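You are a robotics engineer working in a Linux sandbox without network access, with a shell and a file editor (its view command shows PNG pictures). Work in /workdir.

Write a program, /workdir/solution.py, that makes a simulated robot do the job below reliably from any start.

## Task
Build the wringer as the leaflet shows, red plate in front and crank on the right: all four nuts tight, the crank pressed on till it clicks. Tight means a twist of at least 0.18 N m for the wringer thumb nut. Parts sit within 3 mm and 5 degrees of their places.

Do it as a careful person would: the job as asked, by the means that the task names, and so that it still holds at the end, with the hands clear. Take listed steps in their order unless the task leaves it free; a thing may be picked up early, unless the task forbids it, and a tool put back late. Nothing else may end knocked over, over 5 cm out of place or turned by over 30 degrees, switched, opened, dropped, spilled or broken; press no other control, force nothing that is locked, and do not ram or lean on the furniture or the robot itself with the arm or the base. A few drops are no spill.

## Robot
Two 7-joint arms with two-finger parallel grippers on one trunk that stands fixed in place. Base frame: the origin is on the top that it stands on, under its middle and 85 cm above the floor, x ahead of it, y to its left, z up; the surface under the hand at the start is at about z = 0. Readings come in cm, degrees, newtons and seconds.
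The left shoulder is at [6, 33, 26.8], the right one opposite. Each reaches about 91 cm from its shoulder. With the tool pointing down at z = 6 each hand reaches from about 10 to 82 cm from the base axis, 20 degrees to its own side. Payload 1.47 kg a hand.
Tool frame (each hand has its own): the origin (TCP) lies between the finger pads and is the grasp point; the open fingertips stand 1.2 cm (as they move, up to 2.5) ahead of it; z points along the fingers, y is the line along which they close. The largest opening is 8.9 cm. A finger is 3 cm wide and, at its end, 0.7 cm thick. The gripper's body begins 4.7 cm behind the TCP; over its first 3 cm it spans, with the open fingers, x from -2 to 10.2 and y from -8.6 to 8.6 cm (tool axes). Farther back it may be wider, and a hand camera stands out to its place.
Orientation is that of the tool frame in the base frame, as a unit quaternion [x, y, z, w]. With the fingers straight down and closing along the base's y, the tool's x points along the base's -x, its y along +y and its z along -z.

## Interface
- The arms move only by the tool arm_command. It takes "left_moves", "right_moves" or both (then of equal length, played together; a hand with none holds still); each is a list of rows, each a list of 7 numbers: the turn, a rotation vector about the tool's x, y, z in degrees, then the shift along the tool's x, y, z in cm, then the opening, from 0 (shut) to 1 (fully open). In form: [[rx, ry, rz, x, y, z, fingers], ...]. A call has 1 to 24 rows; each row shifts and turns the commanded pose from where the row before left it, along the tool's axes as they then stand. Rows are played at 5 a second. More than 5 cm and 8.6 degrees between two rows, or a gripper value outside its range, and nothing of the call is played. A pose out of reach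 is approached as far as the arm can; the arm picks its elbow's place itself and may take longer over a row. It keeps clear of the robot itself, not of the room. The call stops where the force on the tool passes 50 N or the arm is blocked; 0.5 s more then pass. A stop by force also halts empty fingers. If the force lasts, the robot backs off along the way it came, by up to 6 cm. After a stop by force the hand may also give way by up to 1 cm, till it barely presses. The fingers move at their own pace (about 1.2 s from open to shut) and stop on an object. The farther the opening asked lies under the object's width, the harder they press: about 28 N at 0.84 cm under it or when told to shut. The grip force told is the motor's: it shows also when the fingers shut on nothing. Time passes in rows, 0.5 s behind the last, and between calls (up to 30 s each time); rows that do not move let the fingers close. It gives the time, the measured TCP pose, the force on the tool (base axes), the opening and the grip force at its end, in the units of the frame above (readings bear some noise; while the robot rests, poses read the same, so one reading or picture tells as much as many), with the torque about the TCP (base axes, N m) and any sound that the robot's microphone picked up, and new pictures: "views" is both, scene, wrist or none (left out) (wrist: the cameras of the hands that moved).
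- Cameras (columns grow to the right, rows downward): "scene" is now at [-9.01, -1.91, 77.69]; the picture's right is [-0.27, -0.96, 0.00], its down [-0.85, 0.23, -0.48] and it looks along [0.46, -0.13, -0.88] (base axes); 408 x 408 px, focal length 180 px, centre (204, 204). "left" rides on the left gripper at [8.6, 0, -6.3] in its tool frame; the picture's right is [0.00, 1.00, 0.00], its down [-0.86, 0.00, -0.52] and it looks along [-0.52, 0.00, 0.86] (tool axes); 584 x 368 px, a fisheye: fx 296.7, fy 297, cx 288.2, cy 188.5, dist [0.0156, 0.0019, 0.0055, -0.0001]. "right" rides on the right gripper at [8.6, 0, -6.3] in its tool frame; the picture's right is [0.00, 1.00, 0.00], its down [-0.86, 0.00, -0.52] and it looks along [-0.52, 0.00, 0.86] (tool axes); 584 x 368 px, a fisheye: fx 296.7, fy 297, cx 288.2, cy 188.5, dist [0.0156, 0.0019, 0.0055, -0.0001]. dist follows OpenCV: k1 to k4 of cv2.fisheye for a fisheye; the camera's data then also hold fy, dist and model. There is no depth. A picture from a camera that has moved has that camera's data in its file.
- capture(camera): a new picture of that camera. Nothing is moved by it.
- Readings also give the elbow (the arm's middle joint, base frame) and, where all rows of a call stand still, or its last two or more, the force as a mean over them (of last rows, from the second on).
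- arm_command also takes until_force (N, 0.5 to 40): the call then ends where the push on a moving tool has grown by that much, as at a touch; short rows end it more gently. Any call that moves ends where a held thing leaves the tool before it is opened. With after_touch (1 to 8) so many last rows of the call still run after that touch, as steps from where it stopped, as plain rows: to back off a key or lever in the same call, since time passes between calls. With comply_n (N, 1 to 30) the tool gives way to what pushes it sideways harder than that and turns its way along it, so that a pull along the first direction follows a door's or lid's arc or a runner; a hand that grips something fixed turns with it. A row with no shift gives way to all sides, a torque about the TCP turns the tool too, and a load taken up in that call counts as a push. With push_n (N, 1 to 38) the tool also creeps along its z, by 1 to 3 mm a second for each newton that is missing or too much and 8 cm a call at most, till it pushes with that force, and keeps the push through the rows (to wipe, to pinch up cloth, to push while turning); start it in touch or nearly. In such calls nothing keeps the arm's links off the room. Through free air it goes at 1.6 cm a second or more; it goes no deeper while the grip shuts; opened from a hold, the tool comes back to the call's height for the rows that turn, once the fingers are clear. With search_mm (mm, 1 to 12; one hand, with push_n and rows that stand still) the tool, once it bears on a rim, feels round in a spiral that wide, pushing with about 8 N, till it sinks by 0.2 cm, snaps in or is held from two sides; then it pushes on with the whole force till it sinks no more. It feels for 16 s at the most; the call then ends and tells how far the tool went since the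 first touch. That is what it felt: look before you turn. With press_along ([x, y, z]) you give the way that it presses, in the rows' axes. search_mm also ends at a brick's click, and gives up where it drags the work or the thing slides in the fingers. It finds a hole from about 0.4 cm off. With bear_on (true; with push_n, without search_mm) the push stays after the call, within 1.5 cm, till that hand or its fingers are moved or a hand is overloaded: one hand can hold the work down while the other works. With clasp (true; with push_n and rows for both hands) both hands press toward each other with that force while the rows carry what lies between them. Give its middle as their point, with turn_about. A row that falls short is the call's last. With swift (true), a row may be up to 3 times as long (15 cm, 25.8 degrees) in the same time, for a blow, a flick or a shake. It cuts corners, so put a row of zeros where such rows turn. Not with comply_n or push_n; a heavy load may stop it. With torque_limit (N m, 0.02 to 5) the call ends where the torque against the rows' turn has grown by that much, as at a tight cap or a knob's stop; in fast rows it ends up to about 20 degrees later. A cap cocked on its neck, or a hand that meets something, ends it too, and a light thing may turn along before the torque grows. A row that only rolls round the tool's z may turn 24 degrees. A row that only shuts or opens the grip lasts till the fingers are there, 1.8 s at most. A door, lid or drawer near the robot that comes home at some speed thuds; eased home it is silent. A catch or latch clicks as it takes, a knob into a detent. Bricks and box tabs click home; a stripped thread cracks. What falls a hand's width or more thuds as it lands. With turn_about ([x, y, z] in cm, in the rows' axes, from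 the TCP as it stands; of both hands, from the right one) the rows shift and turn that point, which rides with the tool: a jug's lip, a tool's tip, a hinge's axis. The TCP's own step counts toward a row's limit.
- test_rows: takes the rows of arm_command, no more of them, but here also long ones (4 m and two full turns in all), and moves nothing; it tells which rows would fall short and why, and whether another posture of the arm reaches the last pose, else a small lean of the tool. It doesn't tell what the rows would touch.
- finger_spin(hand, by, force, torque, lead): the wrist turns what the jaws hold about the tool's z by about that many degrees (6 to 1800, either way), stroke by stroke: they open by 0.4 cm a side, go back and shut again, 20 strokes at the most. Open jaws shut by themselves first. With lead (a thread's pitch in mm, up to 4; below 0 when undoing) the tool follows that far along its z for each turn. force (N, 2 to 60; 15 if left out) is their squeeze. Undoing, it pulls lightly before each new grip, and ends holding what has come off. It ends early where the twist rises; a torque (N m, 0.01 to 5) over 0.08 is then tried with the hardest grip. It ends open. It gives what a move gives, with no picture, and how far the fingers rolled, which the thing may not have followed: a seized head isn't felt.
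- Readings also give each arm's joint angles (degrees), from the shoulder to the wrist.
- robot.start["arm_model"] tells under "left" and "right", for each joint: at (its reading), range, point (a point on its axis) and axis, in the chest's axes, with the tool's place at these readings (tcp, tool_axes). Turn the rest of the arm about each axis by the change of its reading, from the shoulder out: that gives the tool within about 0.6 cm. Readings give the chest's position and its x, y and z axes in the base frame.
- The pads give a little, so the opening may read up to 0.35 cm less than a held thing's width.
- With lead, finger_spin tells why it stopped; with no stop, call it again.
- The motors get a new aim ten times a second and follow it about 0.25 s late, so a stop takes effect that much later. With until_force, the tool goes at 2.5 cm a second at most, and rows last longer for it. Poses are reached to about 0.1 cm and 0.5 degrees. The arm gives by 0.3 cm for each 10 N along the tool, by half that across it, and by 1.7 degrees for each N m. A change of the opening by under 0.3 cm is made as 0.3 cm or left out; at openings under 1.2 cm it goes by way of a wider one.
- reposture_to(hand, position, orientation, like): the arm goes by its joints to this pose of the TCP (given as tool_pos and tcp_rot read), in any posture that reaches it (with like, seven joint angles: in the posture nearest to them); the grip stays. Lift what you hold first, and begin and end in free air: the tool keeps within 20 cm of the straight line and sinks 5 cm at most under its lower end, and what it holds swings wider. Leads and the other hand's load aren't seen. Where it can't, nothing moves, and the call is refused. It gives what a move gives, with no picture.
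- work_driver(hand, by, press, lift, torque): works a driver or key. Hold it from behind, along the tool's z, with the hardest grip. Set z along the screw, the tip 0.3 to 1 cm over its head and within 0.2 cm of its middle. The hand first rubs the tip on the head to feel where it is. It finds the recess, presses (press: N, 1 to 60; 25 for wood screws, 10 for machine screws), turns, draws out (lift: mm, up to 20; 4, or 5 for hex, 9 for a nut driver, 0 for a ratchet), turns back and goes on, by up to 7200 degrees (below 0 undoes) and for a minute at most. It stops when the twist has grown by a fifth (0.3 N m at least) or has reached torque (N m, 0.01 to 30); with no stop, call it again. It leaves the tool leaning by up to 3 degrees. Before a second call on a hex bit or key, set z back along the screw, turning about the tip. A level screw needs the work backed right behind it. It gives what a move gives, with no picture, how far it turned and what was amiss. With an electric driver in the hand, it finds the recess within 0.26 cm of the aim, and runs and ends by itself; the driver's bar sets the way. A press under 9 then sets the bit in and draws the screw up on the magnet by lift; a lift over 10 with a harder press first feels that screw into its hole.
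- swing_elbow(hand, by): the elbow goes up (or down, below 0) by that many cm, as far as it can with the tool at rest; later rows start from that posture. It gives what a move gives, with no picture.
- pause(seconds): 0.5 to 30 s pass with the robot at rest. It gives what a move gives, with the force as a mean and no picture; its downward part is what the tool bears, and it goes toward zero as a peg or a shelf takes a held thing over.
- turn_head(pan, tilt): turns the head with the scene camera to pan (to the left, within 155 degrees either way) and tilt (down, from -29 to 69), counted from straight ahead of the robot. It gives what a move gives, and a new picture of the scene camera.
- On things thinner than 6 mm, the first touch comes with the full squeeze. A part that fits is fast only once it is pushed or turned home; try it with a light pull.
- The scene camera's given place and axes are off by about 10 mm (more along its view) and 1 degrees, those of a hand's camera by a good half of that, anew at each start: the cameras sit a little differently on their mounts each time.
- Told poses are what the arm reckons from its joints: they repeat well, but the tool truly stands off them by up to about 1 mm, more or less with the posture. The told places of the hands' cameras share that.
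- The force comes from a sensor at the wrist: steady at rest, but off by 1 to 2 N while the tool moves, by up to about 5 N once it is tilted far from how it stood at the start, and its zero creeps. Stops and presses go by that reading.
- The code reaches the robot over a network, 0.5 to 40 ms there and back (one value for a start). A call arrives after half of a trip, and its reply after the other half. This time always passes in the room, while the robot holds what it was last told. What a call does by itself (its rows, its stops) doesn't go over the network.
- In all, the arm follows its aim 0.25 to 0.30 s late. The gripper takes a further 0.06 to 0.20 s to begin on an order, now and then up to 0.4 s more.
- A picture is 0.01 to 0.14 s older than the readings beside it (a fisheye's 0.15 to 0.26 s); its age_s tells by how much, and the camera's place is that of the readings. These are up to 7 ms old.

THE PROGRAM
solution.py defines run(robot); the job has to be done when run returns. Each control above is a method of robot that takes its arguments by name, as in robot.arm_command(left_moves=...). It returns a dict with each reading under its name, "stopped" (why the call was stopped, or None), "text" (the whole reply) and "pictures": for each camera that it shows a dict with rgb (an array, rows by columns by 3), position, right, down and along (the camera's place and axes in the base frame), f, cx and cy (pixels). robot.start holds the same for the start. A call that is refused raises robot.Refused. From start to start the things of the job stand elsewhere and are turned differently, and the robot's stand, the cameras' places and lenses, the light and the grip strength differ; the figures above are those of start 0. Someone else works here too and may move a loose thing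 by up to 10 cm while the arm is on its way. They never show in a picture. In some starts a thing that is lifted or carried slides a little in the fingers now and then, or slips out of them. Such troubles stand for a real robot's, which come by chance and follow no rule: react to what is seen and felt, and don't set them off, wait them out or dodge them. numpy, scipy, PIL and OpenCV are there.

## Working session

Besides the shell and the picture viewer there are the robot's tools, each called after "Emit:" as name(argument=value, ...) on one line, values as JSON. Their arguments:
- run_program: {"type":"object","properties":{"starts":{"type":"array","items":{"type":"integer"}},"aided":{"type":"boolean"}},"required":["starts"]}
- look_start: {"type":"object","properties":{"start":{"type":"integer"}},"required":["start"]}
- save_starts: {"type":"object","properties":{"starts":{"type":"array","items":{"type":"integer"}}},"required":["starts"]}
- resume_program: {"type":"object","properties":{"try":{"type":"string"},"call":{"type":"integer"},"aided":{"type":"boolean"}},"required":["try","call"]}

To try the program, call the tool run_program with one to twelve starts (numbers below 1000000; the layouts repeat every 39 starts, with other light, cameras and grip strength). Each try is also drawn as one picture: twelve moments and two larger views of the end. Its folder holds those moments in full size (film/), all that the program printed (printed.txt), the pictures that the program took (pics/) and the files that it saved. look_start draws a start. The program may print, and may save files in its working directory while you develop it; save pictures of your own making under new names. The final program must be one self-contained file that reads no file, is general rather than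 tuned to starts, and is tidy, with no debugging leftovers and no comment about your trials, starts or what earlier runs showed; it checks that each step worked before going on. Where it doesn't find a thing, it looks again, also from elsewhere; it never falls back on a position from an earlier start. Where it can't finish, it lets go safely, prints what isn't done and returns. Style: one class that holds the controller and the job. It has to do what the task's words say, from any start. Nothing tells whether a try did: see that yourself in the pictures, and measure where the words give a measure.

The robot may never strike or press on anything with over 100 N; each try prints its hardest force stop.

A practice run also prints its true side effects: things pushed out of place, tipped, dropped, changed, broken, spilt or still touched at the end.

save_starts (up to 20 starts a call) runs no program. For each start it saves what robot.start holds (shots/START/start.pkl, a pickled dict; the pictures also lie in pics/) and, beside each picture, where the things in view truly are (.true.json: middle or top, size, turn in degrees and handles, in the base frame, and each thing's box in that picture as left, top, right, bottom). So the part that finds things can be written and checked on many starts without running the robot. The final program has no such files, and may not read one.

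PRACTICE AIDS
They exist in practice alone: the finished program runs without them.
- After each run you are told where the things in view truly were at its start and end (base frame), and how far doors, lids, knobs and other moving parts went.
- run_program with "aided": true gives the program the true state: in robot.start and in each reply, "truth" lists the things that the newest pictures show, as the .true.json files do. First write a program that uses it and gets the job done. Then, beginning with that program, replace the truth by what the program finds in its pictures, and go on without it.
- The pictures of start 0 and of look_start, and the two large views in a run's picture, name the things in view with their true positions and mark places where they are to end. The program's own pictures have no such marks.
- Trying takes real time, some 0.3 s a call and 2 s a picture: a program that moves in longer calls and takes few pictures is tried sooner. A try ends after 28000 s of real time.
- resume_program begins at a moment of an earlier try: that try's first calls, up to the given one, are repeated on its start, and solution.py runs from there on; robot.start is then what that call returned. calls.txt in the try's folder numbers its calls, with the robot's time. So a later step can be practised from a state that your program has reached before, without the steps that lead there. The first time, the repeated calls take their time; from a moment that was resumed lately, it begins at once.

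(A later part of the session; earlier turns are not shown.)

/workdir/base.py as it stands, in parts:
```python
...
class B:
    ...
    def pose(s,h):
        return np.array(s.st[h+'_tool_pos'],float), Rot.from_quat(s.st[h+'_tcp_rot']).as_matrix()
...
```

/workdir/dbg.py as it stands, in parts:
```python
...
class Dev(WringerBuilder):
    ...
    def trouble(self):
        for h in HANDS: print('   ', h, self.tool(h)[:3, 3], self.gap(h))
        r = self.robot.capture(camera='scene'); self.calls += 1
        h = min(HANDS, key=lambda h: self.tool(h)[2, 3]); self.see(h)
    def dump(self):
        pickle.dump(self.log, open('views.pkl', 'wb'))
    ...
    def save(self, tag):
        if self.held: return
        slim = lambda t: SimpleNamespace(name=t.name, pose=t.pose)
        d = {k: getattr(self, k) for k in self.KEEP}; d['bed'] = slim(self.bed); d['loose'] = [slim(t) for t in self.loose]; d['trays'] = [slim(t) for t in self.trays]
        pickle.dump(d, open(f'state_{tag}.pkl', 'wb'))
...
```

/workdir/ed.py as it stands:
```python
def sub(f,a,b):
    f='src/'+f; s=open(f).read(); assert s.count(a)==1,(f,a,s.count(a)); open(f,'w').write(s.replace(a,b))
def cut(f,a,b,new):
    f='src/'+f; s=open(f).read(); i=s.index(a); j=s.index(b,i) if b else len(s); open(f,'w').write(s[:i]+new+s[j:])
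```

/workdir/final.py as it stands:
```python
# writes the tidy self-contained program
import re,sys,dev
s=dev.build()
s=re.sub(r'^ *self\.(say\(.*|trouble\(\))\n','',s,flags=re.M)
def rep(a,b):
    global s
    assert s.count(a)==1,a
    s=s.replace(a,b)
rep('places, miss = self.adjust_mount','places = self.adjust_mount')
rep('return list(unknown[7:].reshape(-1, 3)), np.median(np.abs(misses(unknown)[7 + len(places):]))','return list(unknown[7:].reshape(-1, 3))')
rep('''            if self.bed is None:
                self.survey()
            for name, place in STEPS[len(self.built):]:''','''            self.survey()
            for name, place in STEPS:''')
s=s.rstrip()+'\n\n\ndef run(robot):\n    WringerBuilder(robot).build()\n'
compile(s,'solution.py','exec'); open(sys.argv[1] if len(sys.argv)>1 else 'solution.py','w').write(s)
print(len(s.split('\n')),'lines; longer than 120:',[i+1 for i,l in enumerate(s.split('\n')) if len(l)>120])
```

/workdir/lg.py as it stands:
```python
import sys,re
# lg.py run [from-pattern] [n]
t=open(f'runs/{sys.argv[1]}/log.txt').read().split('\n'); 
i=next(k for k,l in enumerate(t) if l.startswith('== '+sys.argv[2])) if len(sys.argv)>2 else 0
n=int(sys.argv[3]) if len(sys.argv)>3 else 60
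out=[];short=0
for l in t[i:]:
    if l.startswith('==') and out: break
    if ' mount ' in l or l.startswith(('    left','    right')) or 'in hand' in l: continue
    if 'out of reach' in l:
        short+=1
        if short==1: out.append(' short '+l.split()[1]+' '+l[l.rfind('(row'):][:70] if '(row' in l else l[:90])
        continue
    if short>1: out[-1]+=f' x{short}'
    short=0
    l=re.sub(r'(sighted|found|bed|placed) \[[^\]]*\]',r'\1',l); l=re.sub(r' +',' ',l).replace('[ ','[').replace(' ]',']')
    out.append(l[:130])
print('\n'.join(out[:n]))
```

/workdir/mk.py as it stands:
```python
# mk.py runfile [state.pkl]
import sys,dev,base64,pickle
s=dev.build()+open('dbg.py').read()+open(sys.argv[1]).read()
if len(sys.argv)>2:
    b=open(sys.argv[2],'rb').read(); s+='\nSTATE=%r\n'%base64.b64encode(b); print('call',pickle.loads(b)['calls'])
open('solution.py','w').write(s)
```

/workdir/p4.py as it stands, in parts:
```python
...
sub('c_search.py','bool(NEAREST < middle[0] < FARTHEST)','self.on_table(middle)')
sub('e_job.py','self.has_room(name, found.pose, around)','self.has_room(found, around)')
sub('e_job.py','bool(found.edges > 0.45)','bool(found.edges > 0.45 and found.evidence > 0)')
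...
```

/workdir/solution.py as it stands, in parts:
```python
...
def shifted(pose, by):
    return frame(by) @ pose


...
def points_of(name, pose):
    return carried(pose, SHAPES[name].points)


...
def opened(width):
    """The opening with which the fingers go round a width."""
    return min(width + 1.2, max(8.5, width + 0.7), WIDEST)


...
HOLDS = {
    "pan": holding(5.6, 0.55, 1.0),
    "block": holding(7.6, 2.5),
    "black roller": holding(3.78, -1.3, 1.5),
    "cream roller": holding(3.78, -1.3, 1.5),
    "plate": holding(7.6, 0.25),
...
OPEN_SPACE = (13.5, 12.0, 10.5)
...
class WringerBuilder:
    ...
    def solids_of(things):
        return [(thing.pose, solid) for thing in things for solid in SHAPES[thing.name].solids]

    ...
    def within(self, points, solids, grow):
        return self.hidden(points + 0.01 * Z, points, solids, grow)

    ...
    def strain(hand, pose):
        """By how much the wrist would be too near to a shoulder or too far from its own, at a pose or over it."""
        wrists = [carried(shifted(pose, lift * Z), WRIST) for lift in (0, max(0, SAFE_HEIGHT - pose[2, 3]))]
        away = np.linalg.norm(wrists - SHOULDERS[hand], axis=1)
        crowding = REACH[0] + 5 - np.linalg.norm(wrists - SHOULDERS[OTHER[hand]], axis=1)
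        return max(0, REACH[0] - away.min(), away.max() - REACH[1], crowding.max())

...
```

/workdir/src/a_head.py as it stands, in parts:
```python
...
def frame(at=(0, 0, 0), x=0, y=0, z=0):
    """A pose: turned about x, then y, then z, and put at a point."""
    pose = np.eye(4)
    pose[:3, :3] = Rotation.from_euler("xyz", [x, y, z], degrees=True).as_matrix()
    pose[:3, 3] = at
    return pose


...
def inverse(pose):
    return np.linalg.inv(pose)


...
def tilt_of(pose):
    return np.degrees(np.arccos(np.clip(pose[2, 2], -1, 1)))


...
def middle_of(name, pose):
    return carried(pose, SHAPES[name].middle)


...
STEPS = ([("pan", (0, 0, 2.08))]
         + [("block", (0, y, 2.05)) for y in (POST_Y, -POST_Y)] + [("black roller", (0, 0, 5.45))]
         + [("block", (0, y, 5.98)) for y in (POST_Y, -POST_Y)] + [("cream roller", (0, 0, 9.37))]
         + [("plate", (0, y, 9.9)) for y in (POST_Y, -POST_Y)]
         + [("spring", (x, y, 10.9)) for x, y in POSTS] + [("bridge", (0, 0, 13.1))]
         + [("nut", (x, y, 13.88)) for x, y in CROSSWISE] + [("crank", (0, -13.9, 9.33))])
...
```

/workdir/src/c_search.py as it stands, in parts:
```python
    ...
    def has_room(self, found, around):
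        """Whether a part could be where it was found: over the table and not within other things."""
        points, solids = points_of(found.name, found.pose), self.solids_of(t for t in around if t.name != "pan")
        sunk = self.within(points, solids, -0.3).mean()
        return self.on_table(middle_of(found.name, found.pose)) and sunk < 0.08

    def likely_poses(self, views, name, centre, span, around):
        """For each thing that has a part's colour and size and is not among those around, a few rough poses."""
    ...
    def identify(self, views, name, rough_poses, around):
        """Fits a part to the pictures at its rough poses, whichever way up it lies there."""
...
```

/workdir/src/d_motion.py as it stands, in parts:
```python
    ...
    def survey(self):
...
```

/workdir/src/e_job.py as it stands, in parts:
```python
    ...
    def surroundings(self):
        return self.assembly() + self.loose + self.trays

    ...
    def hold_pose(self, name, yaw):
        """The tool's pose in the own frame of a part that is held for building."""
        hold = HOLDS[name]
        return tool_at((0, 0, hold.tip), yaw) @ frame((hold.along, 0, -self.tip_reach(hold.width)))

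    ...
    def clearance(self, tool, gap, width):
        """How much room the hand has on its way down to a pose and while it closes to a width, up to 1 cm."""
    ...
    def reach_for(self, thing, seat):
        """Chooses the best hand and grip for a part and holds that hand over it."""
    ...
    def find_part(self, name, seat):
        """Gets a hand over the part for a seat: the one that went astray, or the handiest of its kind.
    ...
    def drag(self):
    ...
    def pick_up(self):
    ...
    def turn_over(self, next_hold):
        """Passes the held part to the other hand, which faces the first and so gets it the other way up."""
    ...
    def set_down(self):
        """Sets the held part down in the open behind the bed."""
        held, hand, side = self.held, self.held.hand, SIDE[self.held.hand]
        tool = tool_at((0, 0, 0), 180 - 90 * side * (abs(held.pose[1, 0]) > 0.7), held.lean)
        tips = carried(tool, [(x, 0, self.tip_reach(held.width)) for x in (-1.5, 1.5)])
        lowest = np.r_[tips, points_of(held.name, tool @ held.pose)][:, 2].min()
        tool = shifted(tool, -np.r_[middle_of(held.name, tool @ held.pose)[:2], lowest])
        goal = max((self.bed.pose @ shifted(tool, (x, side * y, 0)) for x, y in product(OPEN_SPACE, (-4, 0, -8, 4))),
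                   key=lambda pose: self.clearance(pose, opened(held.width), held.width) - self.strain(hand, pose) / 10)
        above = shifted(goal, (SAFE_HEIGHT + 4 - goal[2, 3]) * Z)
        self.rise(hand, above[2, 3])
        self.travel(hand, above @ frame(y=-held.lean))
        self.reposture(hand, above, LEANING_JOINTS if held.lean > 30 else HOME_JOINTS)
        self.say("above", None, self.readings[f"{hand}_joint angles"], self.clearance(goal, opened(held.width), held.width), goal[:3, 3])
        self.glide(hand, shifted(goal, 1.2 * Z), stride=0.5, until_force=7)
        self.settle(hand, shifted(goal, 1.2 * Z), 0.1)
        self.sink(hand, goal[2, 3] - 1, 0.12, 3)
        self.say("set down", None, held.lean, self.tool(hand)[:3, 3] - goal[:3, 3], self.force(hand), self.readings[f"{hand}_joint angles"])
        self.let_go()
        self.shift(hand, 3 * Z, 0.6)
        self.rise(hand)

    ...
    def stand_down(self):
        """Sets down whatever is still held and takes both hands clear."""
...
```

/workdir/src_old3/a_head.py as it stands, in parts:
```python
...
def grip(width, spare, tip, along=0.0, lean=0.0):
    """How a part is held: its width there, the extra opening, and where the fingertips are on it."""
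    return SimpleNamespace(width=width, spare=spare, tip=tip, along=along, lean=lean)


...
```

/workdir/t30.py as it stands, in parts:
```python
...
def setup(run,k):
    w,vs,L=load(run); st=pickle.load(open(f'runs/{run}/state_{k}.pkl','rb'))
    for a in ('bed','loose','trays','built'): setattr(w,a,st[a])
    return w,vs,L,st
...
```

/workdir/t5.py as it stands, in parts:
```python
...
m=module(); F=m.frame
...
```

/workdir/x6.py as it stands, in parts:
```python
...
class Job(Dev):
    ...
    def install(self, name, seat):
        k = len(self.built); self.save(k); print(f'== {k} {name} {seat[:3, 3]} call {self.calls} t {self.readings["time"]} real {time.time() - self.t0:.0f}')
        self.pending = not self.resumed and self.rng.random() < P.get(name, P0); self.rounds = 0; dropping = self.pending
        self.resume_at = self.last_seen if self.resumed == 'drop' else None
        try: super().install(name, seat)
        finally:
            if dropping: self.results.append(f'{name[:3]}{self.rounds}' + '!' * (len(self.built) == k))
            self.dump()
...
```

```bash
cd /workdir && cat > t34.py <<'EOF'
from t30 import *
for run,k,name,v,at in (('024_start84','drop13','bridge',97,(44,-6,2)),('024_start84','drop13','bridge',100,(43,-12,2)),('024_start85','drop13','bridge',217,(35,6,2)),('024_start85','drop13','bridge',220,(42,-16,2)),('024_start86','drop13','bridge',178,(34,9,2)),('024_start86','drop13','bridge',181,(45,-9,2))):
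    w,vs,L,st=setup(run,k); views=vs[v:v+3]; around=w.surroundings(); w.spent_grips=[]; w.opening={}; w.travel=lambda *a: None
    w.say=lambda what,f,*a: print('   ',what,*[np.round(x,1) if not isinstance(x,(str,bool)) else x for x in a])
    g=w.likely_poses(views,name,np.array(at),3,around)[0]; x=w.identify(views,name,g,around)
    print(run,f'  e{x.edges:.2f} t{x.tint:.2f} s{x.seen:.2f} {x.evidence:.0f}',m.middle_of(name,x.pose),m.tilt_of(x.pose),w.has_room(x,around))
    seat=F(m.STEPS[int(k[4:])][1]); w.reach_for(x,seat); print('    passing',w.grip.next_hold is not None)
EOF
(python t34.py > o1.txt & python t32.py 'bridg*' > o2.txt; wait); cat o1.txt o2.txt
```

```text
024_start84   e0.87 t0.95 s1.00 587 [44.346 -6.437  2.017] 179.8801812729964 True
    grip left False 2.8 0 [43.6 -3.5  3.8] 105.2 179.9 1.0 
    passing True
024_start84   e0.82 t0.78 s1.00 519 [ 43.031 -12.554   1.969] 179.98093044682477 True
    grip right False 2.8 0 [ 43.1 -15.6   3.7] 271.6 180.0 1.0 
    passing True
024_start85   e0.88 t0.97 s1.00 698 [34.985  6.449  2.54 ] 152.61919048289423 True
    grip left False 2.8 0 [32.   5.7  4.1] 209.7 152.6 1.0 
    passing True
024_start85   e0.86 t0.97 s1.00 616 [ 42.659 -15.928   2.077] 152.80554483042735 True
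    grip right False 2.8 0 [ 43.2 -19.    3.7] 264.7 152.8 1.0 
    passing True
024_start86   e0.85 t0.96 s1.00 567 [33.968  9.279  2.479] 179.78604542377025 True
    grip left False 2.8 0 [31.   8.7  4.3] 192.0 179.8 1.0 
    passing True
024_start86   e0.85 t0.90 s1.00 563 [45.359 -9.542  2.071] 179.87062296106154 True
    grip left False 2.8 0 [45.4 -6.5  3.9] 90.0 179.9 1.0 
    passing True
ok  bridg_021_start55_128 rank 0/7 0 e0.83/0.83 t0.95 d0.00 a0 tilt 0 z0.8 23+15s
ok  bridg_021_start62_107 rank 0/5 0 e0.91/0.91 t0.94 d0.00 a0 tilt 0 z0.8 21+16s
ok  bridg_023_start68_161 rank 0/7 0 e0.88/0.88 t0.96 d0.00 a0 tilt 0 z0.8 24+17s
```

```bash
cd /workdir && python - <<'EOF'
s=open('x6.py').read()
s=s.replace("        k = len(self.built); self.save(k); print(f'== {k}","        if self.resumed is True and ONE: raise LookupError('one step only')\n        k = len(self.built); self.save(k); print(f'== {k}",1)
s+="ONE = True\n"
open('x6.py','w').write(s)
EOF
python mk.py x6.py runs/024_start85/state_drop13.pkl
```

```text
call 1101
```

Emit:
resume_program(try="024_start85", call=1101)

```text
start 85: the program ran to its end; ended at 4730 s after 581 calls; force stops 0; side effects: wr block10 was dropped, not set down; wr block00 was dropped, not set down; wr roller0 was dropped, not set down; wr plate0 was dropped, not set down; wr block11 was dropped, not set down; picture: runs/026_start85/film.png
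truly, at the start (base frame, cm): wringer bed middle [31.8, -18.8, 7.8], turned -96.0 degrees; bearing block middle [49.0, 20.7, 2.4], turned 0.0 degrees; blue spring middle [31.5, 18.0, 1.5], turned -90.0 degrees; bearing block middle [43.5, 20.7, 2.4], turned 0.0 degrees; blue spring middle [31.4, 28.7, 1.1], turned 166.0 degrees; pressure plate middle [37.7, 20.7, 0.9], turned 0.0 degrees; black roller middle [36.5, 2.5, 2.5], turned -90.0 degrees; bearing block middle [49.0, -62.7, 2.4], turned 0.0 degrees; blue spring middle [31.5, -60.0, 1.5], turned -90.0 degrees; bearing block middle [43.5, -62.7, 2.4], turned 0.0 degrees; blue spring middle [31.5, -65.2, 1.5], turned -90.0 degrees; pressure plate middle [37.7, -62.7, 0.9], turned 0.0 degrees; cream roller middle [37.2, -44.5, 2.5], turned -90.0 degrees; white drip pan middle [43.0, -52.7, 1.0], turned 0.0 degrees; wringer bridge middle [36.5, 10.7, 1.6], turned 0.0 degrees; wringer thumb nut middle [25.0, 17.7, 1.1], turned -90.0 degrees
truly, at the end (base frame, cm): wringer bed middle [31.8, -18.8, 7.8], turned -96.0 degrees; bearing block middle [46.5, 16.1, 2.4], turned 11.0 degrees; blue spring middle [35.7, -8.0, 16.1], turned 19.0 degrees; bearing block middle [32.9, -7.4, 4.1], turned -96.0 degrees; blue spring middle [30.4, -7.1, 7.1], turned -25.0 degrees; pressure plate middle [42.4, -14.2, 0.5], turned -44.0 degrees; black roller middle [55.9, -16.9, 1.9], turned 170.0 degrees; bearing block middle [30.7, -30.2, 8.0], turned -95.0 degrees; blue spring middle [33.2, -30.6, 12.0], turned -141.0 degrees; bearing block middle [30.7, -30.3, 4.1], turned -95.0 degrees; blue spring middle [31.5, -65.2, 1.5], turned -90.0 degrees; pressure plate middle [30.7, -30.2, 10.4], turned -96.0 degrees; cream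 roller middle [37.2, -44.5, 2.5], turned -90.0 degrees; white drip pan middle [31.7, -18.6, 2.9], turned -95.0 degrees; wringer bridge middle [45.6, -16.1, 2.0], turned -96.0 degrees; wringer thumb nut middle [25.0, 17.8, 1.1], turned -89.0 degrees
built 13 real 2360 [] ['Not finished: the bridge could not be put in place. Still to be fitted']
```

```bash
cd /workdir; python lg.py 026_start85 "13 bridge" 45
```

```text
== 13 bridge [0. 0. 13.1] call 1101 t 2875.7 real 0
 [1121|v5] sighted e0.80 h0.83 t0.95 s1.00 561.54 [36.54 10.86 0.77] 0.0
 [1121|v5] grip left True 2.8 0 [39.54 10.9 3.1] 180.73 180.0 1.0 
 [1124|v6] found e0.92 h0.95 t0.95 s0.97 [0.06 -0.07 -0.]
 [1132|v6] gripped left 2.8 [-0.06 0.02 -0.07] [1.7 1.2 0.]
 [1137|v8] bed e0.80 h0.00 t0.00 s0.27
Trying again: the left hand met something on its way.
 [1144|v9] above [51.5 38.1 4.5 54.7 -2.9 87.5 -40.4] 1.0 [43.82 -18.93 2.59]
 [1148|v9] set down 0 [-0.04 0.04 2.37] [1.2 1.4 -3.1] [49.9 45.5 5.6 80.9 -4.8 54.2 -38.7]
 [1160|v12] sighted e0.88 h0.93 t0.92 s1.00 717.51 [45.18 -16.21 1.15] 4.3
 [1160|v12] grip left False 2.8 -10.4 [45.36 -15.29 2.8] 259.12 172.0 1.0 
 [1171|v12] gripped left 2.8 [0.03 -0.01 0.89] [1.6 1.5 -0.4]
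 [1175|v12] above [58.7 42.5 -4.8 46.4 -3.4 99.2 -41.] 1.0 [42.5 -16.89 3.08]
 [1179|v12] set down -10.4 [0.03 -0.05 0.9] [1. 0.5 -3.1] [57.7 48. -2.5 76.8 -5. 63.6 -37.1]
 [1191|v15] sighted e0.86 h0.92 t0.89 s1.00 645.4 [42.69 -15.92 1.32] 4.86
 [1191|v15] grip left False 2.8 -5.07 [42.59 -16.83 2.83] 84.21 172.0 1.0 
 [1199|v15] gripped left 2.8 [0.01 -0.06 0.83] [1.2 0.6 -0.6]
 [1203|v15] above [53.3 38.2 1.3 53.8 -4.1 91.8 -41.1] 1.0 [44.01 -16.85 3.01]
 [1207|v15] set down -5.07 [-0.05 0.01 0.81] [0.9 0.5 -2.9] [53.7 46. 0. 81. -4.1 56.9 -39.3]
 [1219|v18] sighted e0.89 h0.95 t0.89 s1.00 694.26 [44.08 -16.05 1.25] 4.3
 [1219|v18] grip left False 0 0 [43.98 -16.19 6.19] 234.54 152.0 1.0 [2.44 -1.74 -0.01]
 [1226|v18] pressing [0.07 0.03 -0.05] [-0.8 1.3 4.2]
 [1227|v18] dragged [2.4 -1.67 -0.23] [-0.6 0.1 0.]
 [1239|v21] sighted e0.87 h0.96 t0.88 s1.00 656.28 [45.05 -16.87 1.13] 4.03
 [1239|v21] grip right False 2.79 -5.36 [44.93 -17.81 2.79] 82.97 172.0 1.0 
 [1250|v21] gripped right 2.8 [0.04 -0.03 -0.03] [-2.3 1.1 -0.8]
 [stop] 1252 stopped in row 4 (right hand): the held thing left the tool
Trying again: the bridge slipped out of the fingers.
 [1264|v25] sighted e0.85 h0.96 t0.88 s1.00 654.54 [46.56 -17.07 0.34] 0.0
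 [1264|v25] grip right True 2.8 0 [47.28 -14.16 2.67] 256.21 180.0 1.0 
 [1267|v26] found e0.94 h1.00 t0.94 s1.00 [0.02 -0.01 -0.01]
Trying again: the fingers did not get down to the bridge.
 [1287|v30] sighted e0.88 h1.00 t0.83 s1.00 644.62 [46.57 -17.04 0.33] 0.0
 [1287|v30] grip right True 2.8 0 [45.85 -19.95 2.65] 76.2 180.0 1.0 
 [1291|v31] found e0.93 h1.00 t0.92 s1.00 [0.01 0.02 0.]
 [1297|v31] gripped right 2.8 [-0.03 0. 0.07] [-2.2 0.3 0.7]
 [1302|v33] bed e0.91 h0.00 t0.33 s0.23
Trying again: the right hand met something on its way.
 [1309|v34] above [42.9 -6.4 -15.5 115.1 -1.9 71. -56.1] 1.0 [45.92 -13.13 2.74]
 [1313|v34] set down 0 [0. 0.01 1.] [-1. 1.2 -3.7] [42.8 15.6 -15.9 133.8 8.4 31.4 -63.8]
 [1327|v37] sighted e0.86 h0.94 t0.89 s1.00 647.45 [45.66 -16.12 1.18] 4.08
 [1327|v37] grip left False 2.79 -28 [45.67 -16.02 3.08] 263.38 152.0 1.0 
 [1338|v37] gripped left 2.85 [0.06 0.04 -0.01] [2.6 1.9 0.3]
 [1342|v37] refused left [42.61 -15.96 28.]
 short 1343 (row 3: the arm is stretched; short by 0.1 cm and 4.0 degrees)
```

```bash
cd /workdir && grep -n -E "facing|taken" runs/026_start85/log.txt | cut -c1-250; python lg.py 026_start85 "13 bridge" 200 | tail -32; ls runs/026_start85; cat x7.py | head -50
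```

```text
 [1512|v58] bed e0.87 h0.00 t0.30 s0.23
Trying again: the right hand met something on its way.
 [1519|v59] above [38.2 -6.2 -11.3 114.8 -1. 71.4 -56.7] 1.0 [45.94 -13.16 2.73]
 [1523|v59] set down 0 [0.02 0.08 1.04] [-1.7 1.4 -3.5] [35.1 15.3 -8.5 133.6 4.8 31.6 -61.1]
 [1537|v62] sighted e0.86 h0.93 t0.89 s1.00 681.73 [45.69 -16. 1.17] 4.16
 [1537|v62] grip left False 2.8 -10.55 [45.79 -15.07 2.81] 263.51 172.0 1.0 
 [1548|v62] gripped left 2.8 [-0. 0.01 0.91] [1.7 1.1 -0.3]
 [1553|v62] above [58.6 42.5 -4.7 46.3 -3.6 99.3 -41.3] 1.0 [42.53 -16.83 3.03]
 [1557|v62] set down -10.55 [0.01 -0.1 0.88] [1. 1.1 -4.2] [59.3 48.2 -4.6 76.6 -3.8 63.7 -38.1]
 [1569|v65] sighted e0.86 h0.91 t0.89 s1.00 676.63 [42.69 -15.8 1.37] 5.09
 [1569|v65] grip left False 2.8 -28 [42.69 -15.8 3.08] 264.06 152.0 1.0 
 [1577|v65] gripped left 2.85 [-0.01 0.02 0.87] [2.9 1.7 -1.1]
 [1581|v65] refused left [42.65 -15.8 28.]
 short 1582 (row 3: the arm is stretched; short by 0.2 cm and 4.0 degrees)
 [1582|v65] above [59.7 54.2 -7. 26.5 -6.1 113.1 -42.8] 1.0 [42.65 -15.8 3.82]
 [1586|v65] set down -28 [-0.03 0.03 0.28] [-0.6 1.1 -5.5] [63.4 63.2 -8.7 50.7 -8.7 89.1 -36.5]
 short 1589 (row 4: the arm is stretched; short by 2.2 cm and 0.0 degrees) x2
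 [1598|v68] sighted e0.88 h0.92 t0.89 s1.00 706.4 [42.67 -15.7 1.39] 5.24
 [1598|v68] grip left False 0 0 [42.65 -15.87 6.34] 263.96 152.0 1.0 [4.17 -4.32 -0.01]
 [1605|v68] pressing [0.09 0.05 -0.05] [-0.5 0.5 4.2]
 [1606|v68] dragged [4.17 -4.34 -0.21] [0.1 0.4 0.2]
 [1628|v74] sighted e0.86 h0.93 t0.91 s1.00 615.53 [43.71 -16.88 1.18] 4.66
 [1628|v74] grip right False 0 0 [42.67 -17.34 5.89] 203.96 172.0 1.0 [2.44 -5.48 -0.01]
 [1635|v74] pressing [0.03 -0.03 -0.01] [-2.2 -1.2 4.6]
 [1636|v74] dragged [2.36 -5.44 -0.24] [0.1 0.1 -0.3]
 [1656|v80] sighted e0.85 h0.94 t0.92 s1.00 606.46 [44.4 -17.89 1.14] 4.46
 [1656|v80] grip right False 2.8 -28 [44.42 -17.8 3.01] 259.97 152.0 1.0 
 [1666|v80] gripped right 2.85 [-0.02 -0.01 -0.11] [-2.3 1.2 -0.3]
Not finished: the bridge could not be put in place. Still to be fitted: bridge, nut, nut, nut, nut, crank.
 [1670|v80] above [-1.6 5.8 38.3 103.2 -23.4 92.1 -43.7] 1.0 [45.64 -16.01 2.87]
 [1675|v80] set down -28 [-0.06 -0.04 0.11] [-1.9 1.4 -4.] [4. 28.5 30.9 118.7 -40. 63.6 -23.1]

calls.txt
film
film.png
log.txt
pics
pics.bin
printed.txt
solution.py
state_13.pkl
views.pkl
import sys, traceback
class Job(Dev):
    def let_fall(self, side):
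        hand, name, rng = self.held.hand, self.held.name, self.rng
        where = rng.choice(['end', 'end', 'back', 'front']) if name not in LONG_PARTS else rng.choice(['back', 'front'])
        part = self.tool(hand) @ self.held.pose
        if where == 'end': at, yaw = (rng.uniform(-4, 4), side * 15.5), 180 + 90 * side
        else: at, yaw = ((7.3 + 1.7 * (name == 'pan')) * (1 if where == 'back' else -1), rng.uniform(-1, 1) * (2 if name in LONG_PARTS else 11)), 180 + 90 * side * (name in LONG_PARTS or where == 'front')
        tool = tool_at((0, 0, 0), yaw); tool = shifted(tool, -middle_of(name, tool @ self.held.pose))
        goal = max((self.bed.pose @ shifted(tool, (*at, z)) for z in (4, 7, 10, 13, 17)), key=lambda p: min(self.clearance(p, opened(self.held.width)), 0.3) - p[2, 3] / 1000)
        self.travel(hand, shifted(goal, (26 - goal[2, 3]) * Z)); self.glide(hand, goal, stride=0.5, until_force=6)
        self.let_go(); self.rise(hand)
        print('dropped', name, where, self.last_seen[:3, 3], 'call', self.calls)
    def trial(self, name, side):
        side = -1 if name in ('crank', 'pan') else side
        seats = [p for n, p in STEPS if n == name and p[1] * side >= 0]; seat = frame(seats[self.rng.integers(len(seats))])
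        self.grip, self.spent_grips, self.last_seen = None, [], None; t0 = time.time()
        print(f'== {name} {side} call {self.calls} real {time.time() - self.t0:.0f}')
        home = None; result = 'gave up'; drags = 0
        for r in range(10):
            try:
                if self.held: self.set_down()
                self.find_part(name, seat)
                if self.grip.drag is not None: drags += 1; self.drag(); continue
                self.pick_up()
                if self.grip.builds and home is None:
                    home = self.grip; self.let_fall(side); self.save(f'{name[:5]}{side}')
                elif self.grip.builds:
                    result = 'ok'; break
            except self.troubles as e:
                print('Trying again:', e); self.trouble(); self.spent_grips += [self.grip] if self.grip else []
                if 'not found' in str(e): result = 'not found'; break
        print('RESULT', name, side, result, r, f'{time.time() - t0:.0f}s'); self.results.append(f'{name[:3]}{r}d{drags}' + ('' if result == 'ok' else '!'))
        try:
            if self.held and self.held.hand == home.hand and result == 'ok':
                goal = home.tool
                self.travel(home.hand, shifted(goal, 5 * Z)); self.settle(home.hand, shifted(goal, Z), 0.1); self.sink(home.hand, goal[2, 3] - 0.5, 0.12, 3); self.let_go(); self.rise(home.hand)
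            elif self.held: self.set_down()
            if result == 'ok': self.loose.append(SimpleNamespace(name=name, pose=self.last_seen))
        except self.troubles as e:
            print('harness trouble', e); self.held = None
def run(robot):
    out = sys.stdout; sys.stdout = open('log.txt', 'w', buffering=1)
    w = Job(robot); w.t0 = time.time(); w.results = []
    w.rng = rng = np.random.default_rng(int(abs(robot.start['pictures']['scene']['position'][0]) * 1000) + SEED)
    try:
        w.survey(); print(len(w.loose), 'parts', len(w.trays), 'trays', w.bed.pose[:3, 3], time.time() - w.t0); w.save(0)
        for name in rng.permutation(['nut', 'plate', 'spring', 'crank', 'block', 'pan'])[:3]:
            w.trial(str(name), int(rng.choice([-1, 1, 1]))); w.dump()
        w.stand_down()
```

```bash
cd /workdir && cat > x8.py <<'EOF'
import sys, traceback
def run(robot):
    out = sys.stdout; sys.stdout = open('log.txt', 'w', buffering=1)
    w = Dev(robot); t0 = time.time(); res = []
    try:
        w.survey(); w.save(0); seat = frame((0, 0, 13.1)); print('== 13 bridge', w.calls)
        w.find_part('bridge', seat); w.pick_up()
        yaw = 90 if (inverse(w.grip.pose) @ w.grip.tool)[1, 0] * w.hold_pose('bridge', 90)[1, 0] > 0 else 270
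        w.turn_over(frame(1.3 * Z, y=180) @ w.hold_pose('bridge', yaw) @ frame(-6 * X)); res.append(w.held.hand)
        for r in range(6):
            try:
                if w.held: w.set_down()
                w.find_part('bridge', seat)
                if w.grip.drag is not None: w.drag(); continue
                w.pick_up()
                if w.grip.next_hold is not None: w.turn_over(w.grip.next_hold); res.append('pass ' + w.held.hand)
                if w.grip.builds: res.append('builds'); break
            except w.troubles as e:
                print('Trying again:', e); w.trouble(); res.append(str(e))
        w.stand_down()
    except Exception:
        print(traceback.format_exc()); res.append('crash')
    finally:
        w.dump(); sys.stdout.close(); sys.stdout = out
        print(res, round(time.time() - t0))
EOF
python mk.py x8.py
```

```text
(no output)
```

Emit:
run_program(starts=[84,85])

```text
start 84: the program ran to its end; ended at 835 s after 285 calls; force stops 0; side effects: none; picture: runs/027_start84/film.png
truly, at the start (base frame, cm): wringer bed middle [29.6, -12.9, 7.8], turned -88.0 degrees; bearing block middle [49.0, 25.7, 2.4], turned 0.0 degrees; blue spring middle [31.5, 23.0, 1.5], turned -90.0 degrees; bearing block middle [43.5, 25.7, 2.4], turned 0.0 degrees; blue spring middle [31.5, 28.2, 1.5], turned -90.0 degrees; pressure plate middle [37.7, 25.7, 0.9], turned 0.0 degrees; black roller middle [36.5, 7.5, 2.5], turned -90.0 degrees; bearing block middle [49.0, -57.7, 2.4], turned 0.0 degrees; blue spring middle [31.5, -55.0, 1.5], turned -90.0 degrees; bearing block middle [43.5, -57.7, 2.4], turned 0.0 degrees; blue spring middle [31.5, -60.2, 1.5], turned -90.0 degrees; pressure plate middle [37.7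, -57.7, 0.9], turned 0.0 degrees; cream roller middle [37.2, -39.5, 2.5], turned -90.0 degrees; white drip pan middle [43.0, -47.7, 1.0], turned 0.0 degrees; wringer bridge middle [36.5, 15.7, 1.6], turned 0.0 degrees; wringer thumb nut middle [25.0, 22.7, 1.1], turned -90.0 degrees
truly, at the end (base frame, cm): wringer bed middle [29.6, -12.9, 7.8], turned -88.0 degrees; bearing block middle [49.0, 25.7, 2.4], turned 0.0 degrees; blue spring middle [31.5, 23.0, 1.5], turned -90.0 degrees; bearing block middle [43.5, 25.7, 2.4], turned 0.0 degrees; blue spring middle [31.5, 28.2, 1.5], turned -90.0 degrees; pressure plate middle [37.7, 25.7, 0.9], turned 0.0 degrees; black roller middle [36.5, 7.5, 2.5], turned -90.0 degrees; bearing block middle [49.0, -57.7, 2.4], turned 0.0 degrees; blue spring middle [31.5, -55.0, 1.5], turned -90.0 degrees; bearing block middle [43.5, -57.7, 2.4], turned 0.0 degrees; blue spring middle [31.5, -60.2, 1.5], turned -90.0 degrees; pressure plate middle [37.7, -57.7, 0.9], turned 0.0 degrees; cream roller middle [37.2, -39.5, 2.5], turned -90.0 degrees; white drip pan middle [43.0, -47.7, 1.0], turned 0.0 degrees; wringer bridge middle [43.1, -8.5, 1.8], turned 92.0 degrees; wringer thumb nut middle [25.0, 22.7, 1.1], turned -90.0 degrees
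['right', 'pass right', 'builds'] 928

start 85: the program ran to its end; ended at 637 s after 229 calls; force stops 0; side effects: none; picture: runs/027_start85/film.png
truly, at the start (base frame, cm): wringer bed middle [31.8, -18.8, 7.8], turned -96.0 degrees; bearing block middle [49.0, 20.7, 2.4], turned 0.0 degrees; blue spring middle [31.5, 18.0, 1.5], turned -90.0 degrees; bearing block middle [43.5, 20.7, 2.4], turned 0.0 degrees; blue spring middle [31.4, 28.7, 1.1], turned 166.0 degrees; pressure plate middle [37.7, 20.7, 0.9], turned 0.0 degrees; black roller middle [36.5, 2.5, 2.5], turned -90.0 degrees; bearing block middle [49.0, -62.7, 2.4], turned 0.0 degrees; blue spring middle [31.5, -60.0, 1.5], turned -90.0 degrees; bearing block middle [43.5, -62.7, 2.4], turned 0.0 degrees; blue spring middle [31.5, -65.2, 1.5], turned -90.0 degrees; pressure plate middle [37.7, -62.7, 0.9], turned 0.0 degrees; cream roller middle [37.2, -44.5, 2.5], turned -90.0 degrees; white drip pan middle [43.0, -52.7, 1.0], turned 0.0 degrees; wringer bridge middle [36.5, 10.7, 1.6], turned 0.0 degrees; wringer thumb nut middle [25.0, 17.7, 1.1], turned -90.0 degrees
truly, at the end (base frame, cm): wringer bed middle [31.8, -18.8, 7.8], turned -96.0 degrees; bearing block middle [49.0, 20.7, 2.4], turned 0.0 degrees; blue spring middle [31.5, 18.0, 1.5], turned -90.0 degrees; bearing block middle [43.5, 20.7, 2.4], turned 0.0 degrees; pressure plate middle [37.7, 20.7, 0.9], turned 0.0 degrees; black roller middle [36.5, 2.5, 2.5], turned -90.0 degrees; bearing block middle [49.0, -62.7, 2.4], turned 0.0 degrees; blue spring middle [31.5, -60.0, 1.5], turned -90.0 degrees; bearing block middle [43.5, -62.7, 2.4], turned 0.0 degrees; blue spring middle [31.5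, -65.2, 1.5], turned -90.0 degrees; pressure plate middle [37.7, -62.7, 0.9], turned 0.0 degrees; cream roller middle [37.2, -44.5, 2.5], turned -90.0 degrees; white drip pan middle [43.0, -52.7, 1.0], turned 0.0 degrees; wringer bridge middle [45.6, -16.1, 1.2], turned -96.0 degrees; wringer thumb nut middle [25.0, 17.7, 1.1], turned -90.0 degrees; wringer thumb nut middle [25.0, 23.4, 1.1], turned -90.0 degrees
['right', 'pass right', 'the fingers did not get down to the bridge', 'builds'] 694
```

```bash
cd /workdir; python lg.py 027_start84 "13 bridge" 50; python lg.py 027_start85 "13 bridge" 50
```

```text
== 13 bridge 71
 [71|v22] grip left True 2.8 0 [39.54 15.7 3.12] 180.03 179.95 1.0 
 [76|v23] found e0.95 h1.00 t0.94 s1.00 [0.01 0.03 0.02]
 [81|v23] gripped left 2.81 [0.02 0.02 0.06] [-0.1 -0.3 0.]
 [85|v24] refused left [38. 0. 36.]
 [88|v24] facing [109.1 -79. -69. 153.2 30.6 6.2 -97.] [69.5 -80.3 -81.5 155.8 17.4 44.9 -97.7] [37.81 0.12 36.01] [37.76 -18. 29.
 [96|v25] taken 2.81 [-0.05 -0.06 -0.02] [-1.7 1.4 0.9] right
 [102|v25] above [45.3 -9.9 -14.1 118.7 -2.6 70.8 -59.4] 1.0 [43.05 -11.52 3.87]
 [106|v25] set down 0 [-0. 0.07 -0.07] [-0.4 0.2 -4.2] [42.4 12.7 -11.7 137.5 4.6 30.1 -65.1]
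 [120|v28] sighted e0.87 h0.92 t0.91 s1.00 540.72 [43.04 -8.42 2.1] 179.7
 [120|v28] grip left False 2.8 0 [42.93 -5.44 3.89] 92.1 179.7 1.0 
 [131|v28] gripped left 2.81 [-0.06 0.01 -0.07] [-1. 1.2 2.]
 [134|v28] refused left [38. 0. 36.]
 [137|v28] facing [109.7 -79.3 -69.9 153.5 27.5 5.5 -95.7] [56.4 -57.3 -56.9 147.4 50.8 61.2 -104.8] [37.76 -0.16 35.61] [37.54 -1
 [141|v29] taken 2.81 [-0.03 0.04 -0.01] [-2.7 0.8 1.4] right
 [147|v29] above [48.9 -3.7 -11.8 112.4 -0.9 71.2 -54.2] 1.0 [42.87 -5.49 2.72]
 [152|v29] set down 0 [0.05 0.06 1.12] [-0.6 -0.2 -2.8] [48.4 17.3 -11.4 130.7 6.2 32.4 -59.4]
 [166|v32] sighted e0.88 h0.98 t0.92 s1.00 687.61 [43.09 -8.32 1.04] 2.88
 [166|v32] grip left False 2.75 -25.13 [43.09 -8.47 3.03] 91.78 152.0 1.0 
 [174|v32] gripped left 2.81 [0.04 -0.02 0.09] [1. 0.6 -0.9]
 [178|v32] above [61.2 38.9 -11.8 53.7 -8. 107.8 -38.6] 1.0 [43. -8.55 2.91]
 [181|v32] set down -25.13 [0.02 0.1 0.26] [0.8 0.9 -4.2] [61. 47.5 -10. 80.4 -7.3 73.6 -31.9]
 [193|v35] sighted e0.88 h0.99 t0.92 s1.00 675.59 [43.06 -8.4 1.07] 2.89
 [193|v35] grip left False 0 0 [42.46 -7.43 5.75] 121.78 172.0 1.0 [1.22 -5.87 0.02]
 [200|v35] pressing [0.05 -0.05 -0.16] [0.1 0.3 2.6]
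 [201|v35] dragged [1.13 -5.82 -0.14] [0. -0.1 0.3]
 [224|v41] sighted e0.88 h0.98 t0.92 s1.00 701.85 [43.12 -8.76 1.03] 2.93
 [224|v41] grip left False 2.75 -10.91 [43.09 -7.8 2.79] 271.63 172.0 1.0 
 [235|v41] gripped left 2.81 [-0.04 0.08 0.06] [-0.9 -0.5 0.5]
 [240|v41] above [55.3 35.2 -2.2 58.2 -4.9 95.3 -35.1] 1.0 [43.15 -13.61 2.75]
 [245|v41] set down -10.91 [-0. 0.05 -0.05] [0.5 0.4 -3.5] [54. 45. -0.6 84.1 -6.8 60.1 -30.5]
 [259|v44] sighted e0.88 h1.00 t0.81 s1.00 661.0 [43.11 -12.45 0.34] 0.0
 [259|v44] grip right True 2.8 0 [43.01 -9.45 2.66] 271.82 180.0 1.0 
 [262|v45] found e0.95 h1.00 t0.94 s1.00 [-0.01 -0.04 -0.01]
 [270|v45] gripped right 2.81 [-0.06 -0.01 0.12] [0.1 0. 0.]
 [275|v46] above [49.3 -3.8 -12.2 112.5 -1.1 70.9 -54.4] 1.0 [42.9 -5.48 2.88]
 [278|v46] set down 0 [0.05 -0.01 1.15] [0.2 0.8 -3.8] [48.3 17.1 -11.4 130.6 5.8 32.7 -59.4]

== 13 bridge 71
 [71|v22] grip left True 2.8 0 [39.57 10.71 3.12] 180.38 179.96 1.0 
 [76|v23] found e0.95 h1.00 t0.95 s1.00 [-0.03 0.02 0.02]
 [84|v23] gripped left 2.8 [-0.04 -0.06 -0.01] [0. 0.8 -0.3]
 [88|v24] refused left [38. 0. 36.]
 [91|v24] facing [109. -78.9 -68.8 153.4 30.6 5.9 -96.8] [69.1 -81.1 -81.4 156.4 16.7 44.2 -96.7] [37.81 0.15 36.08] [37.59 -17.92
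 [99|v25] taken 2.8 [0.02 -0.04 0.] [0.4 -0.3 -1.] right
 [105|v25] above [50.5 -13.5 -28.2 120.8 -6.7 71.2 -59.5] 1.0 [45.28 -19.06 3.82]
 [109|v25] set down 0 [0.04 -0.05 -0.01] [-0.2 0.3 -4.2] [50.2 12.7 -29.8 139.5 13. 30.5 -74.9]
 [123|v28] sighted e0.85 h0.89 t0.88 s1.00 554.46 [45.63 -16.12 2.08] 179.94
 [123|v28] grip left False 2.8 0 [45.88 -13.13 3.86] 85.23 179.94 1.0 
 [133|v28] gripped left 2.8 [0.03 0.06 -0.14] [1. -0.1 -0.4]
 [136|v28] refused left [38. 0. 36.]
 [139|v28] facing [109.6 -79.3 -69.7 153.7 27.9 5.1 -95.6] [60.9 -63.3 -58.5 147.8 45. 56.3 -99.5] [37.8 -0.07 35.66] [37.58 -18.0
 [147|v29] taken 2.8 [0.03 0.03 -0.04] [-1. 0. -0.6] right
 [153|v29] above [43.4 -6.3 -16. 114.9 -1.9 71.4 -56.8] 1.0 [45.89 -13.11 2.68]
 [158|v29] set down 0 [0.02 0.05 -0.04] [-1.1 -0.2 -2.2] [42.3 17.4 -15.2 133.7 9.2 29.9 -64.8]
 [172|v32] sighted e0.86 h1.00 t0.90 s1.00 681.95 [45.66 -16.03 0.44] 0.0
 [172|v32] grip left True 2.8 0 [45.92 -13.04 2.76] 264.97 180.0 1.0 
 [175|v33] found e0.94 h1.00 t0.94 s1.00 [-0.01 0.02 0.01]
Trying again: the fingers did not get down to the bridge
 [206|v40] sighted e0.93 h1.00 t0.91 s1.00 759.47 [46.3 -25.11 0.36] 0.0
 [206|v40] grip right True 2.8 0 [46.6 -22.13 2.68] 264.25 180.0 1.0 
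 [209|v41] found e0.94 h1.00 t0.94 s1.00 [0. -0.01 0.01]
 [213|v41] gripped right 2.8 [-0.03 -0.04 -0.01] [-0.6 0.4 0.1]
 [218|v42] above [45.5 -6.4 -18.1 114.9 -2. 71.3 -56.3] 1.0 [45.85 -13.13 2.72]
 [222|v42] set down 0 [-0.01 -0. -0.01] [-1.1 0.4 -3.] [40.8 17. -13.8 133.8 8. 30. -63.8]
```

```bash
cd /workdir && python - <<'EOF'
from ed import *
sub('e_job.py','''        goal = max((self.bed.pose @ shifted(tool, (x, side * y, 0)) for x, y in product(OPEN_SPACE, (-4, 0, -8, 4))),
                   key=lambda pose: self.clearance(pose, opened(held.width), held.width) - self.strain(hand, pose) / 10)
''','''
        def merit(pose):
            taken = self.within(points_of(held.name, pose @ held.pose), self.solids_of(self.surroundings()), 0.5).any()
            return self.clearance(pose, opened(held.width), held.width) - self.strain(hand, pose) / 10 - 0.8 * taken

        places = product(OPEN_SPACE, (-4, 0, -8, 4))
        goal = max((self.bed.pose @ shifted(tool, (x, side * y, 0)) for x, y in places), key=merit)
''')
EOF
cat > t40.py <<'EOF'
from t30 import *
class Stop(Exception): pass
for run in ('027_start84','027_start85','025_start107'):
    w,vs,L,st=setup(run,0); print(run,w.bed.pose[:2,3].round(1),[t.pose[:2,3].round(1) for t in w.trays])
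    for name in ('bridge','pan','cream roller','plate'):
      out=[]
      for hand in m.HANDS:
        w.held=NS(name=name,hand=hand,width=m.HOLDS[name].width,lean=0,pose=m.inverse(w.hold_pose(name,90)))
        w.rise=lambda *a: None
        def tr(h,g): out.append(m.middle_of(name,g@w.held.pose)[:2].round(1)); raise Stop
        w.travel=tr
        try: w.set_down()
        except Stop: pass
      print('  ',name,out)
EOF
python t40.py; python final.py && python -m pyflakes solution.py; grep -n -E "self\.say|self\.trouble\(|print\(|open\(" solution.py
```

```text
027_start84 [ 29.6 -12.9] [array([36.6, 17.4]), array([ 36.6, -49.5])]
   bridge [array([ 43.2, -16.5]), array([ 43.1, -12.5])]
   pan [array([ 43.2, -16.5]), array([43. , -8.5])]
   cream roller [array([ 43.2, -16.5]), array([ 43.1, -12.5])]
   plate [array([ 43.2, -16.5]), array([43. , -8.5])]
027_start85 [ 31.8 -18.8] [array([36.5, 12.6]), array([ 36.5, -54.5])]
   bridge [array([ 44.1, -15.9]), array([ 45.6, -16.1])]
   pan [array([ 45.6, -16.1]), array([ 45.6, -16.1])]
   cream roller [array([ 45.6, -16.1]), array([ 45.2, -20. ])]
   plate [array([ 45.6, -16.1]), array([ 45.6, -16.1])]
025_start107 [32.1 -8.5] [array([36.6, 22.6]), array([ 36.8, -44.5])]
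   bridge [array([ 45.5, -12.5]), array([45.6, -4.5])]
   pan [array([ 45.5, -12.5]), array([45.6, -4.5])]
   cream roller [array([ 45.5, -12.5]), array([45.5, -8.5])]
   plate [array([ 45.5, -12.5]), array([45.6, -4.5])]
1526 lines; longer than 120: []
1481:                print(f"Trying again: {trouble}.")
1491:                print(f"Trying again: {trouble}.")
1516:            print("The wringer is built.")
1519:            print(f"Not finished: {trouble}. Still to be fitted: {missing}.")
python3.13: No module named pyflakes
```

```bash
cd /workdir && cat > lint.py <<'EOF'
import ast,builtins,re,sys
s=open('solution.py').read(); t=ast.parse(s)
top={n.id for x in t.body if isinstance(x,ast.Assign) for y in x.targets for n in ast.walk(y) if isinstance(n,ast.Name)}|{x.name for x in t.body if isinstance(x,(ast.FunctionDef,ast.ClassDef))}|{a.asname or a.name for x in t.body if isinstance(x,(ast.Import,ast.ImportFrom)) for a in x.names}
cls=[x for x in t.body if isinstance(x,ast.ClassDef)][0]
for f in [x for x in t.body+cls.body if isinstance(x,ast.FunctionDef)]:
    st={n.id for n in ast.walk(f) if isinstance(n,ast.Name) and isinstance(n.ctx,ast.Store)}; args={n.arg for n in ast.walk(f) if isinstance(n,ast.arg)}
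    ld={n.id for n in ast.walk(f) if isinstance(n,ast.Name) and isinstance(n.ctx,ast.Load)}; inner={n.name for n in ast.walk(f) if isinstance(n,(ast.FunctionDef,ast.ExceptHandler)) and n.name}
    u=(st|args)-ld-{'_'}; d=ld-st-args-top-inner-set(dir(builtins))
    if u or d: print(f.name,'unused',u,'undefined',d)
meths={x.name for x in cls.body if isinstance(x,ast.FunctionDef)}
for n in top|meths:
    if len(re.findall(r'\b'+n+r'\b',s))<2: print('never used',n)
attrs=set(re.findall(r'self\.(\w+)',s))-meths-set(re.findall(r'self\.(\w+) =',ast.get_source_segment(s,cls.body[1])))
print('unknown attrs',attrs)
EOF
python lint.py; grep -n "def slide_down" -A30 solution.py; grep -n "def press_crank" -A36 solution.py; tail -32 solution.py
```

```text
enter_posts unused {'attempt'} undefined set()
slide_down unused {'before'} undefined set()
never used __init__
unknown attrs set()
1317:    def slide_down(self, height, free):
1318-        """Lowers the held part along the posts. It gives way where it rubs and feels round where it catches.
1319-        The robot's own search runs on down once it is through, so with a block it is the last resort."""
1320-        hand, last = self.held.hand, np.zeros(3)
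1321-        for attempt, nudge in enumerate([last, *NUDGES]):
1322-            if self.tool(hand)[2, 3] < height + 0.1:
1323-                return
1324-            if attempt in ((13,) if self.held.name == "block" else (1, 8)):
1325-                before = self.tool(hand)[:3, 3]
1326-                self.play(hand, np.zeros((3, 6)), push_n=5, search_mm=2)
1327-                continue
1328-            rub = (self.force(hand) - free) * [1, 1, 0]
1329-            if np.linalg.norm(rub) > 1.3:
1330-                aside, last = rub * (0.015 + 0.06 / np.linalg.norm(rub)), np.zeros(3)
1331-            else:
1332-                aside, last = nudge - last, nudge
1333-            if aside.any():
1334-                self.shift(hand, aside + 0.1 * Z * (attempt > 0))
1335-            arrived = self.sink(hand, height, 0.15 if self.tool(hand)[2, 3] < height + 3 else 0.4, 5 + attempt / 3)
1336-            if arrived:
1337-                return
1338-        raise RuntimeError(f"the {self.held.name} stuck on the posts")
1339-
1340-    def stack(self, seat):
1341-        """Puts a part with holes down on the posts. A block slides the last of the way by itself, as the
1342-        hand is too wide to follow it between the posts."""
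1343-        hand = self.held.hand
1344-        seated, free = self.enter_posts(seat)
1345-        self.slide_down(seated + max(POST_STEP - 0.4 - seat[2, 3], 0.3), free)
1346-        if self.held.name == "block":
1347-            return self.slide_down(seated + LOWEST_HELD_BLOCK - seat[2, 3], free)
1395:    def press_crank(self, seat):
1396-        """Slides the crank on the roller's stub and presses till it clicks."""
1397-        hand, stub = self.held.hand, self.bed.pose @ seat
1398-
1399-        def out(by, up=0.0):
1400-            return self.holding_at(stub @ frame((0, -by, up)))
1401-
1402-        for attempt in range(4):
1403-            self.travel(hand, out(2.5, 8))
1404-            view = self.see(hand)
1405-            crank = self.fit_held(view)
1406-            found = self.fit([view], "stub", stub, [0.2, 0.2, 0.02, 0.1, 0.01, 0.1], [crank], stub[:3, :3])
1407-            stub = found.pose if found.edges > 0.5 else stub
1408-            self.approach(hand, out(STUB_LENGTH + 0.8), 0.1)
1409-            self.fit_held(self.see(hand))
1410-            self.settle(hand, out(STUB_LENGTH + 0.5))
1411-            free, inward = self.force(hand), stub[:3, 1]
1412-            entered = self.glide(hand, out(0.5), stride=0.1, until_force=6)
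1413-            if not entered and attempt:
1414-                along = (inward @ self.tool(hand)[:3, :3]).tolist()
1415-                self.play(hand, np.zeros((3, 6)), push_n=8, search_mm=3, press_along=along)
1416-            if (out(0)[:3, 3] - self.tool(hand)[:3, 3]) @ inward < STUB_LENGTH - 0.6:
1417-                for _ in range(30):
1418-                    if self.readings["heard"] or (free - self.force(hand)) @ inward > 42:
1419-                        break
1420-                    self.shift(hand, 0.13 * inward)
1421-                clicked, push = self.readings["heard"], (free - self.force(hand)) @ inward
1422-                self.shift(hand, -0.03 * push * inward)
1423-                if clicked:
1424-                    return
1425-            self.glide(hand, out(STUB_LENGTH + 0.9), stride=0.3, until_force=15)
1426-        raise RuntimeError("the crank did not click")
1427-
1428-    def sits(self, name, seat):
1429-        """Looks whether a part is in its place, from a second side if need be."""
1430-        hand = self.hand_for(self.bed.pose @ seat)
1431-        if name in LONG_PARTS:
        if turned == np.inf:
            raise RuntimeError("the nuts could not all be tightened")

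    def stand_down(self):
        """Sets down whatever is still held and takes both hands clear."""
        with suppress(*self.troubles):
            if self.held:
                self.set_down()
        with suppress(*self.troubles):
            if self.held:
                self.let_go()
        for hand in HANDS:
            with suppress(*self.troubles):
                self.go_home(hand)

    def build(self):
        try:
            self.survey()
            for name, place in STEPS:
                if name == "crank":
                    self.tighten_all()
                self.install(name, frame(place))
            print("The wringer is built.")
        except (LookupError, *self.troubles) as trouble:
            missing = ", ".join(name for name, _ in STEPS[len(self.built):])
            print(f"Not finished: {trouble}. Still to be fitted: {missing}.")
        finally:
            self.stand_down()


def run(robot):
    WringerBuilder(robot).build()
```

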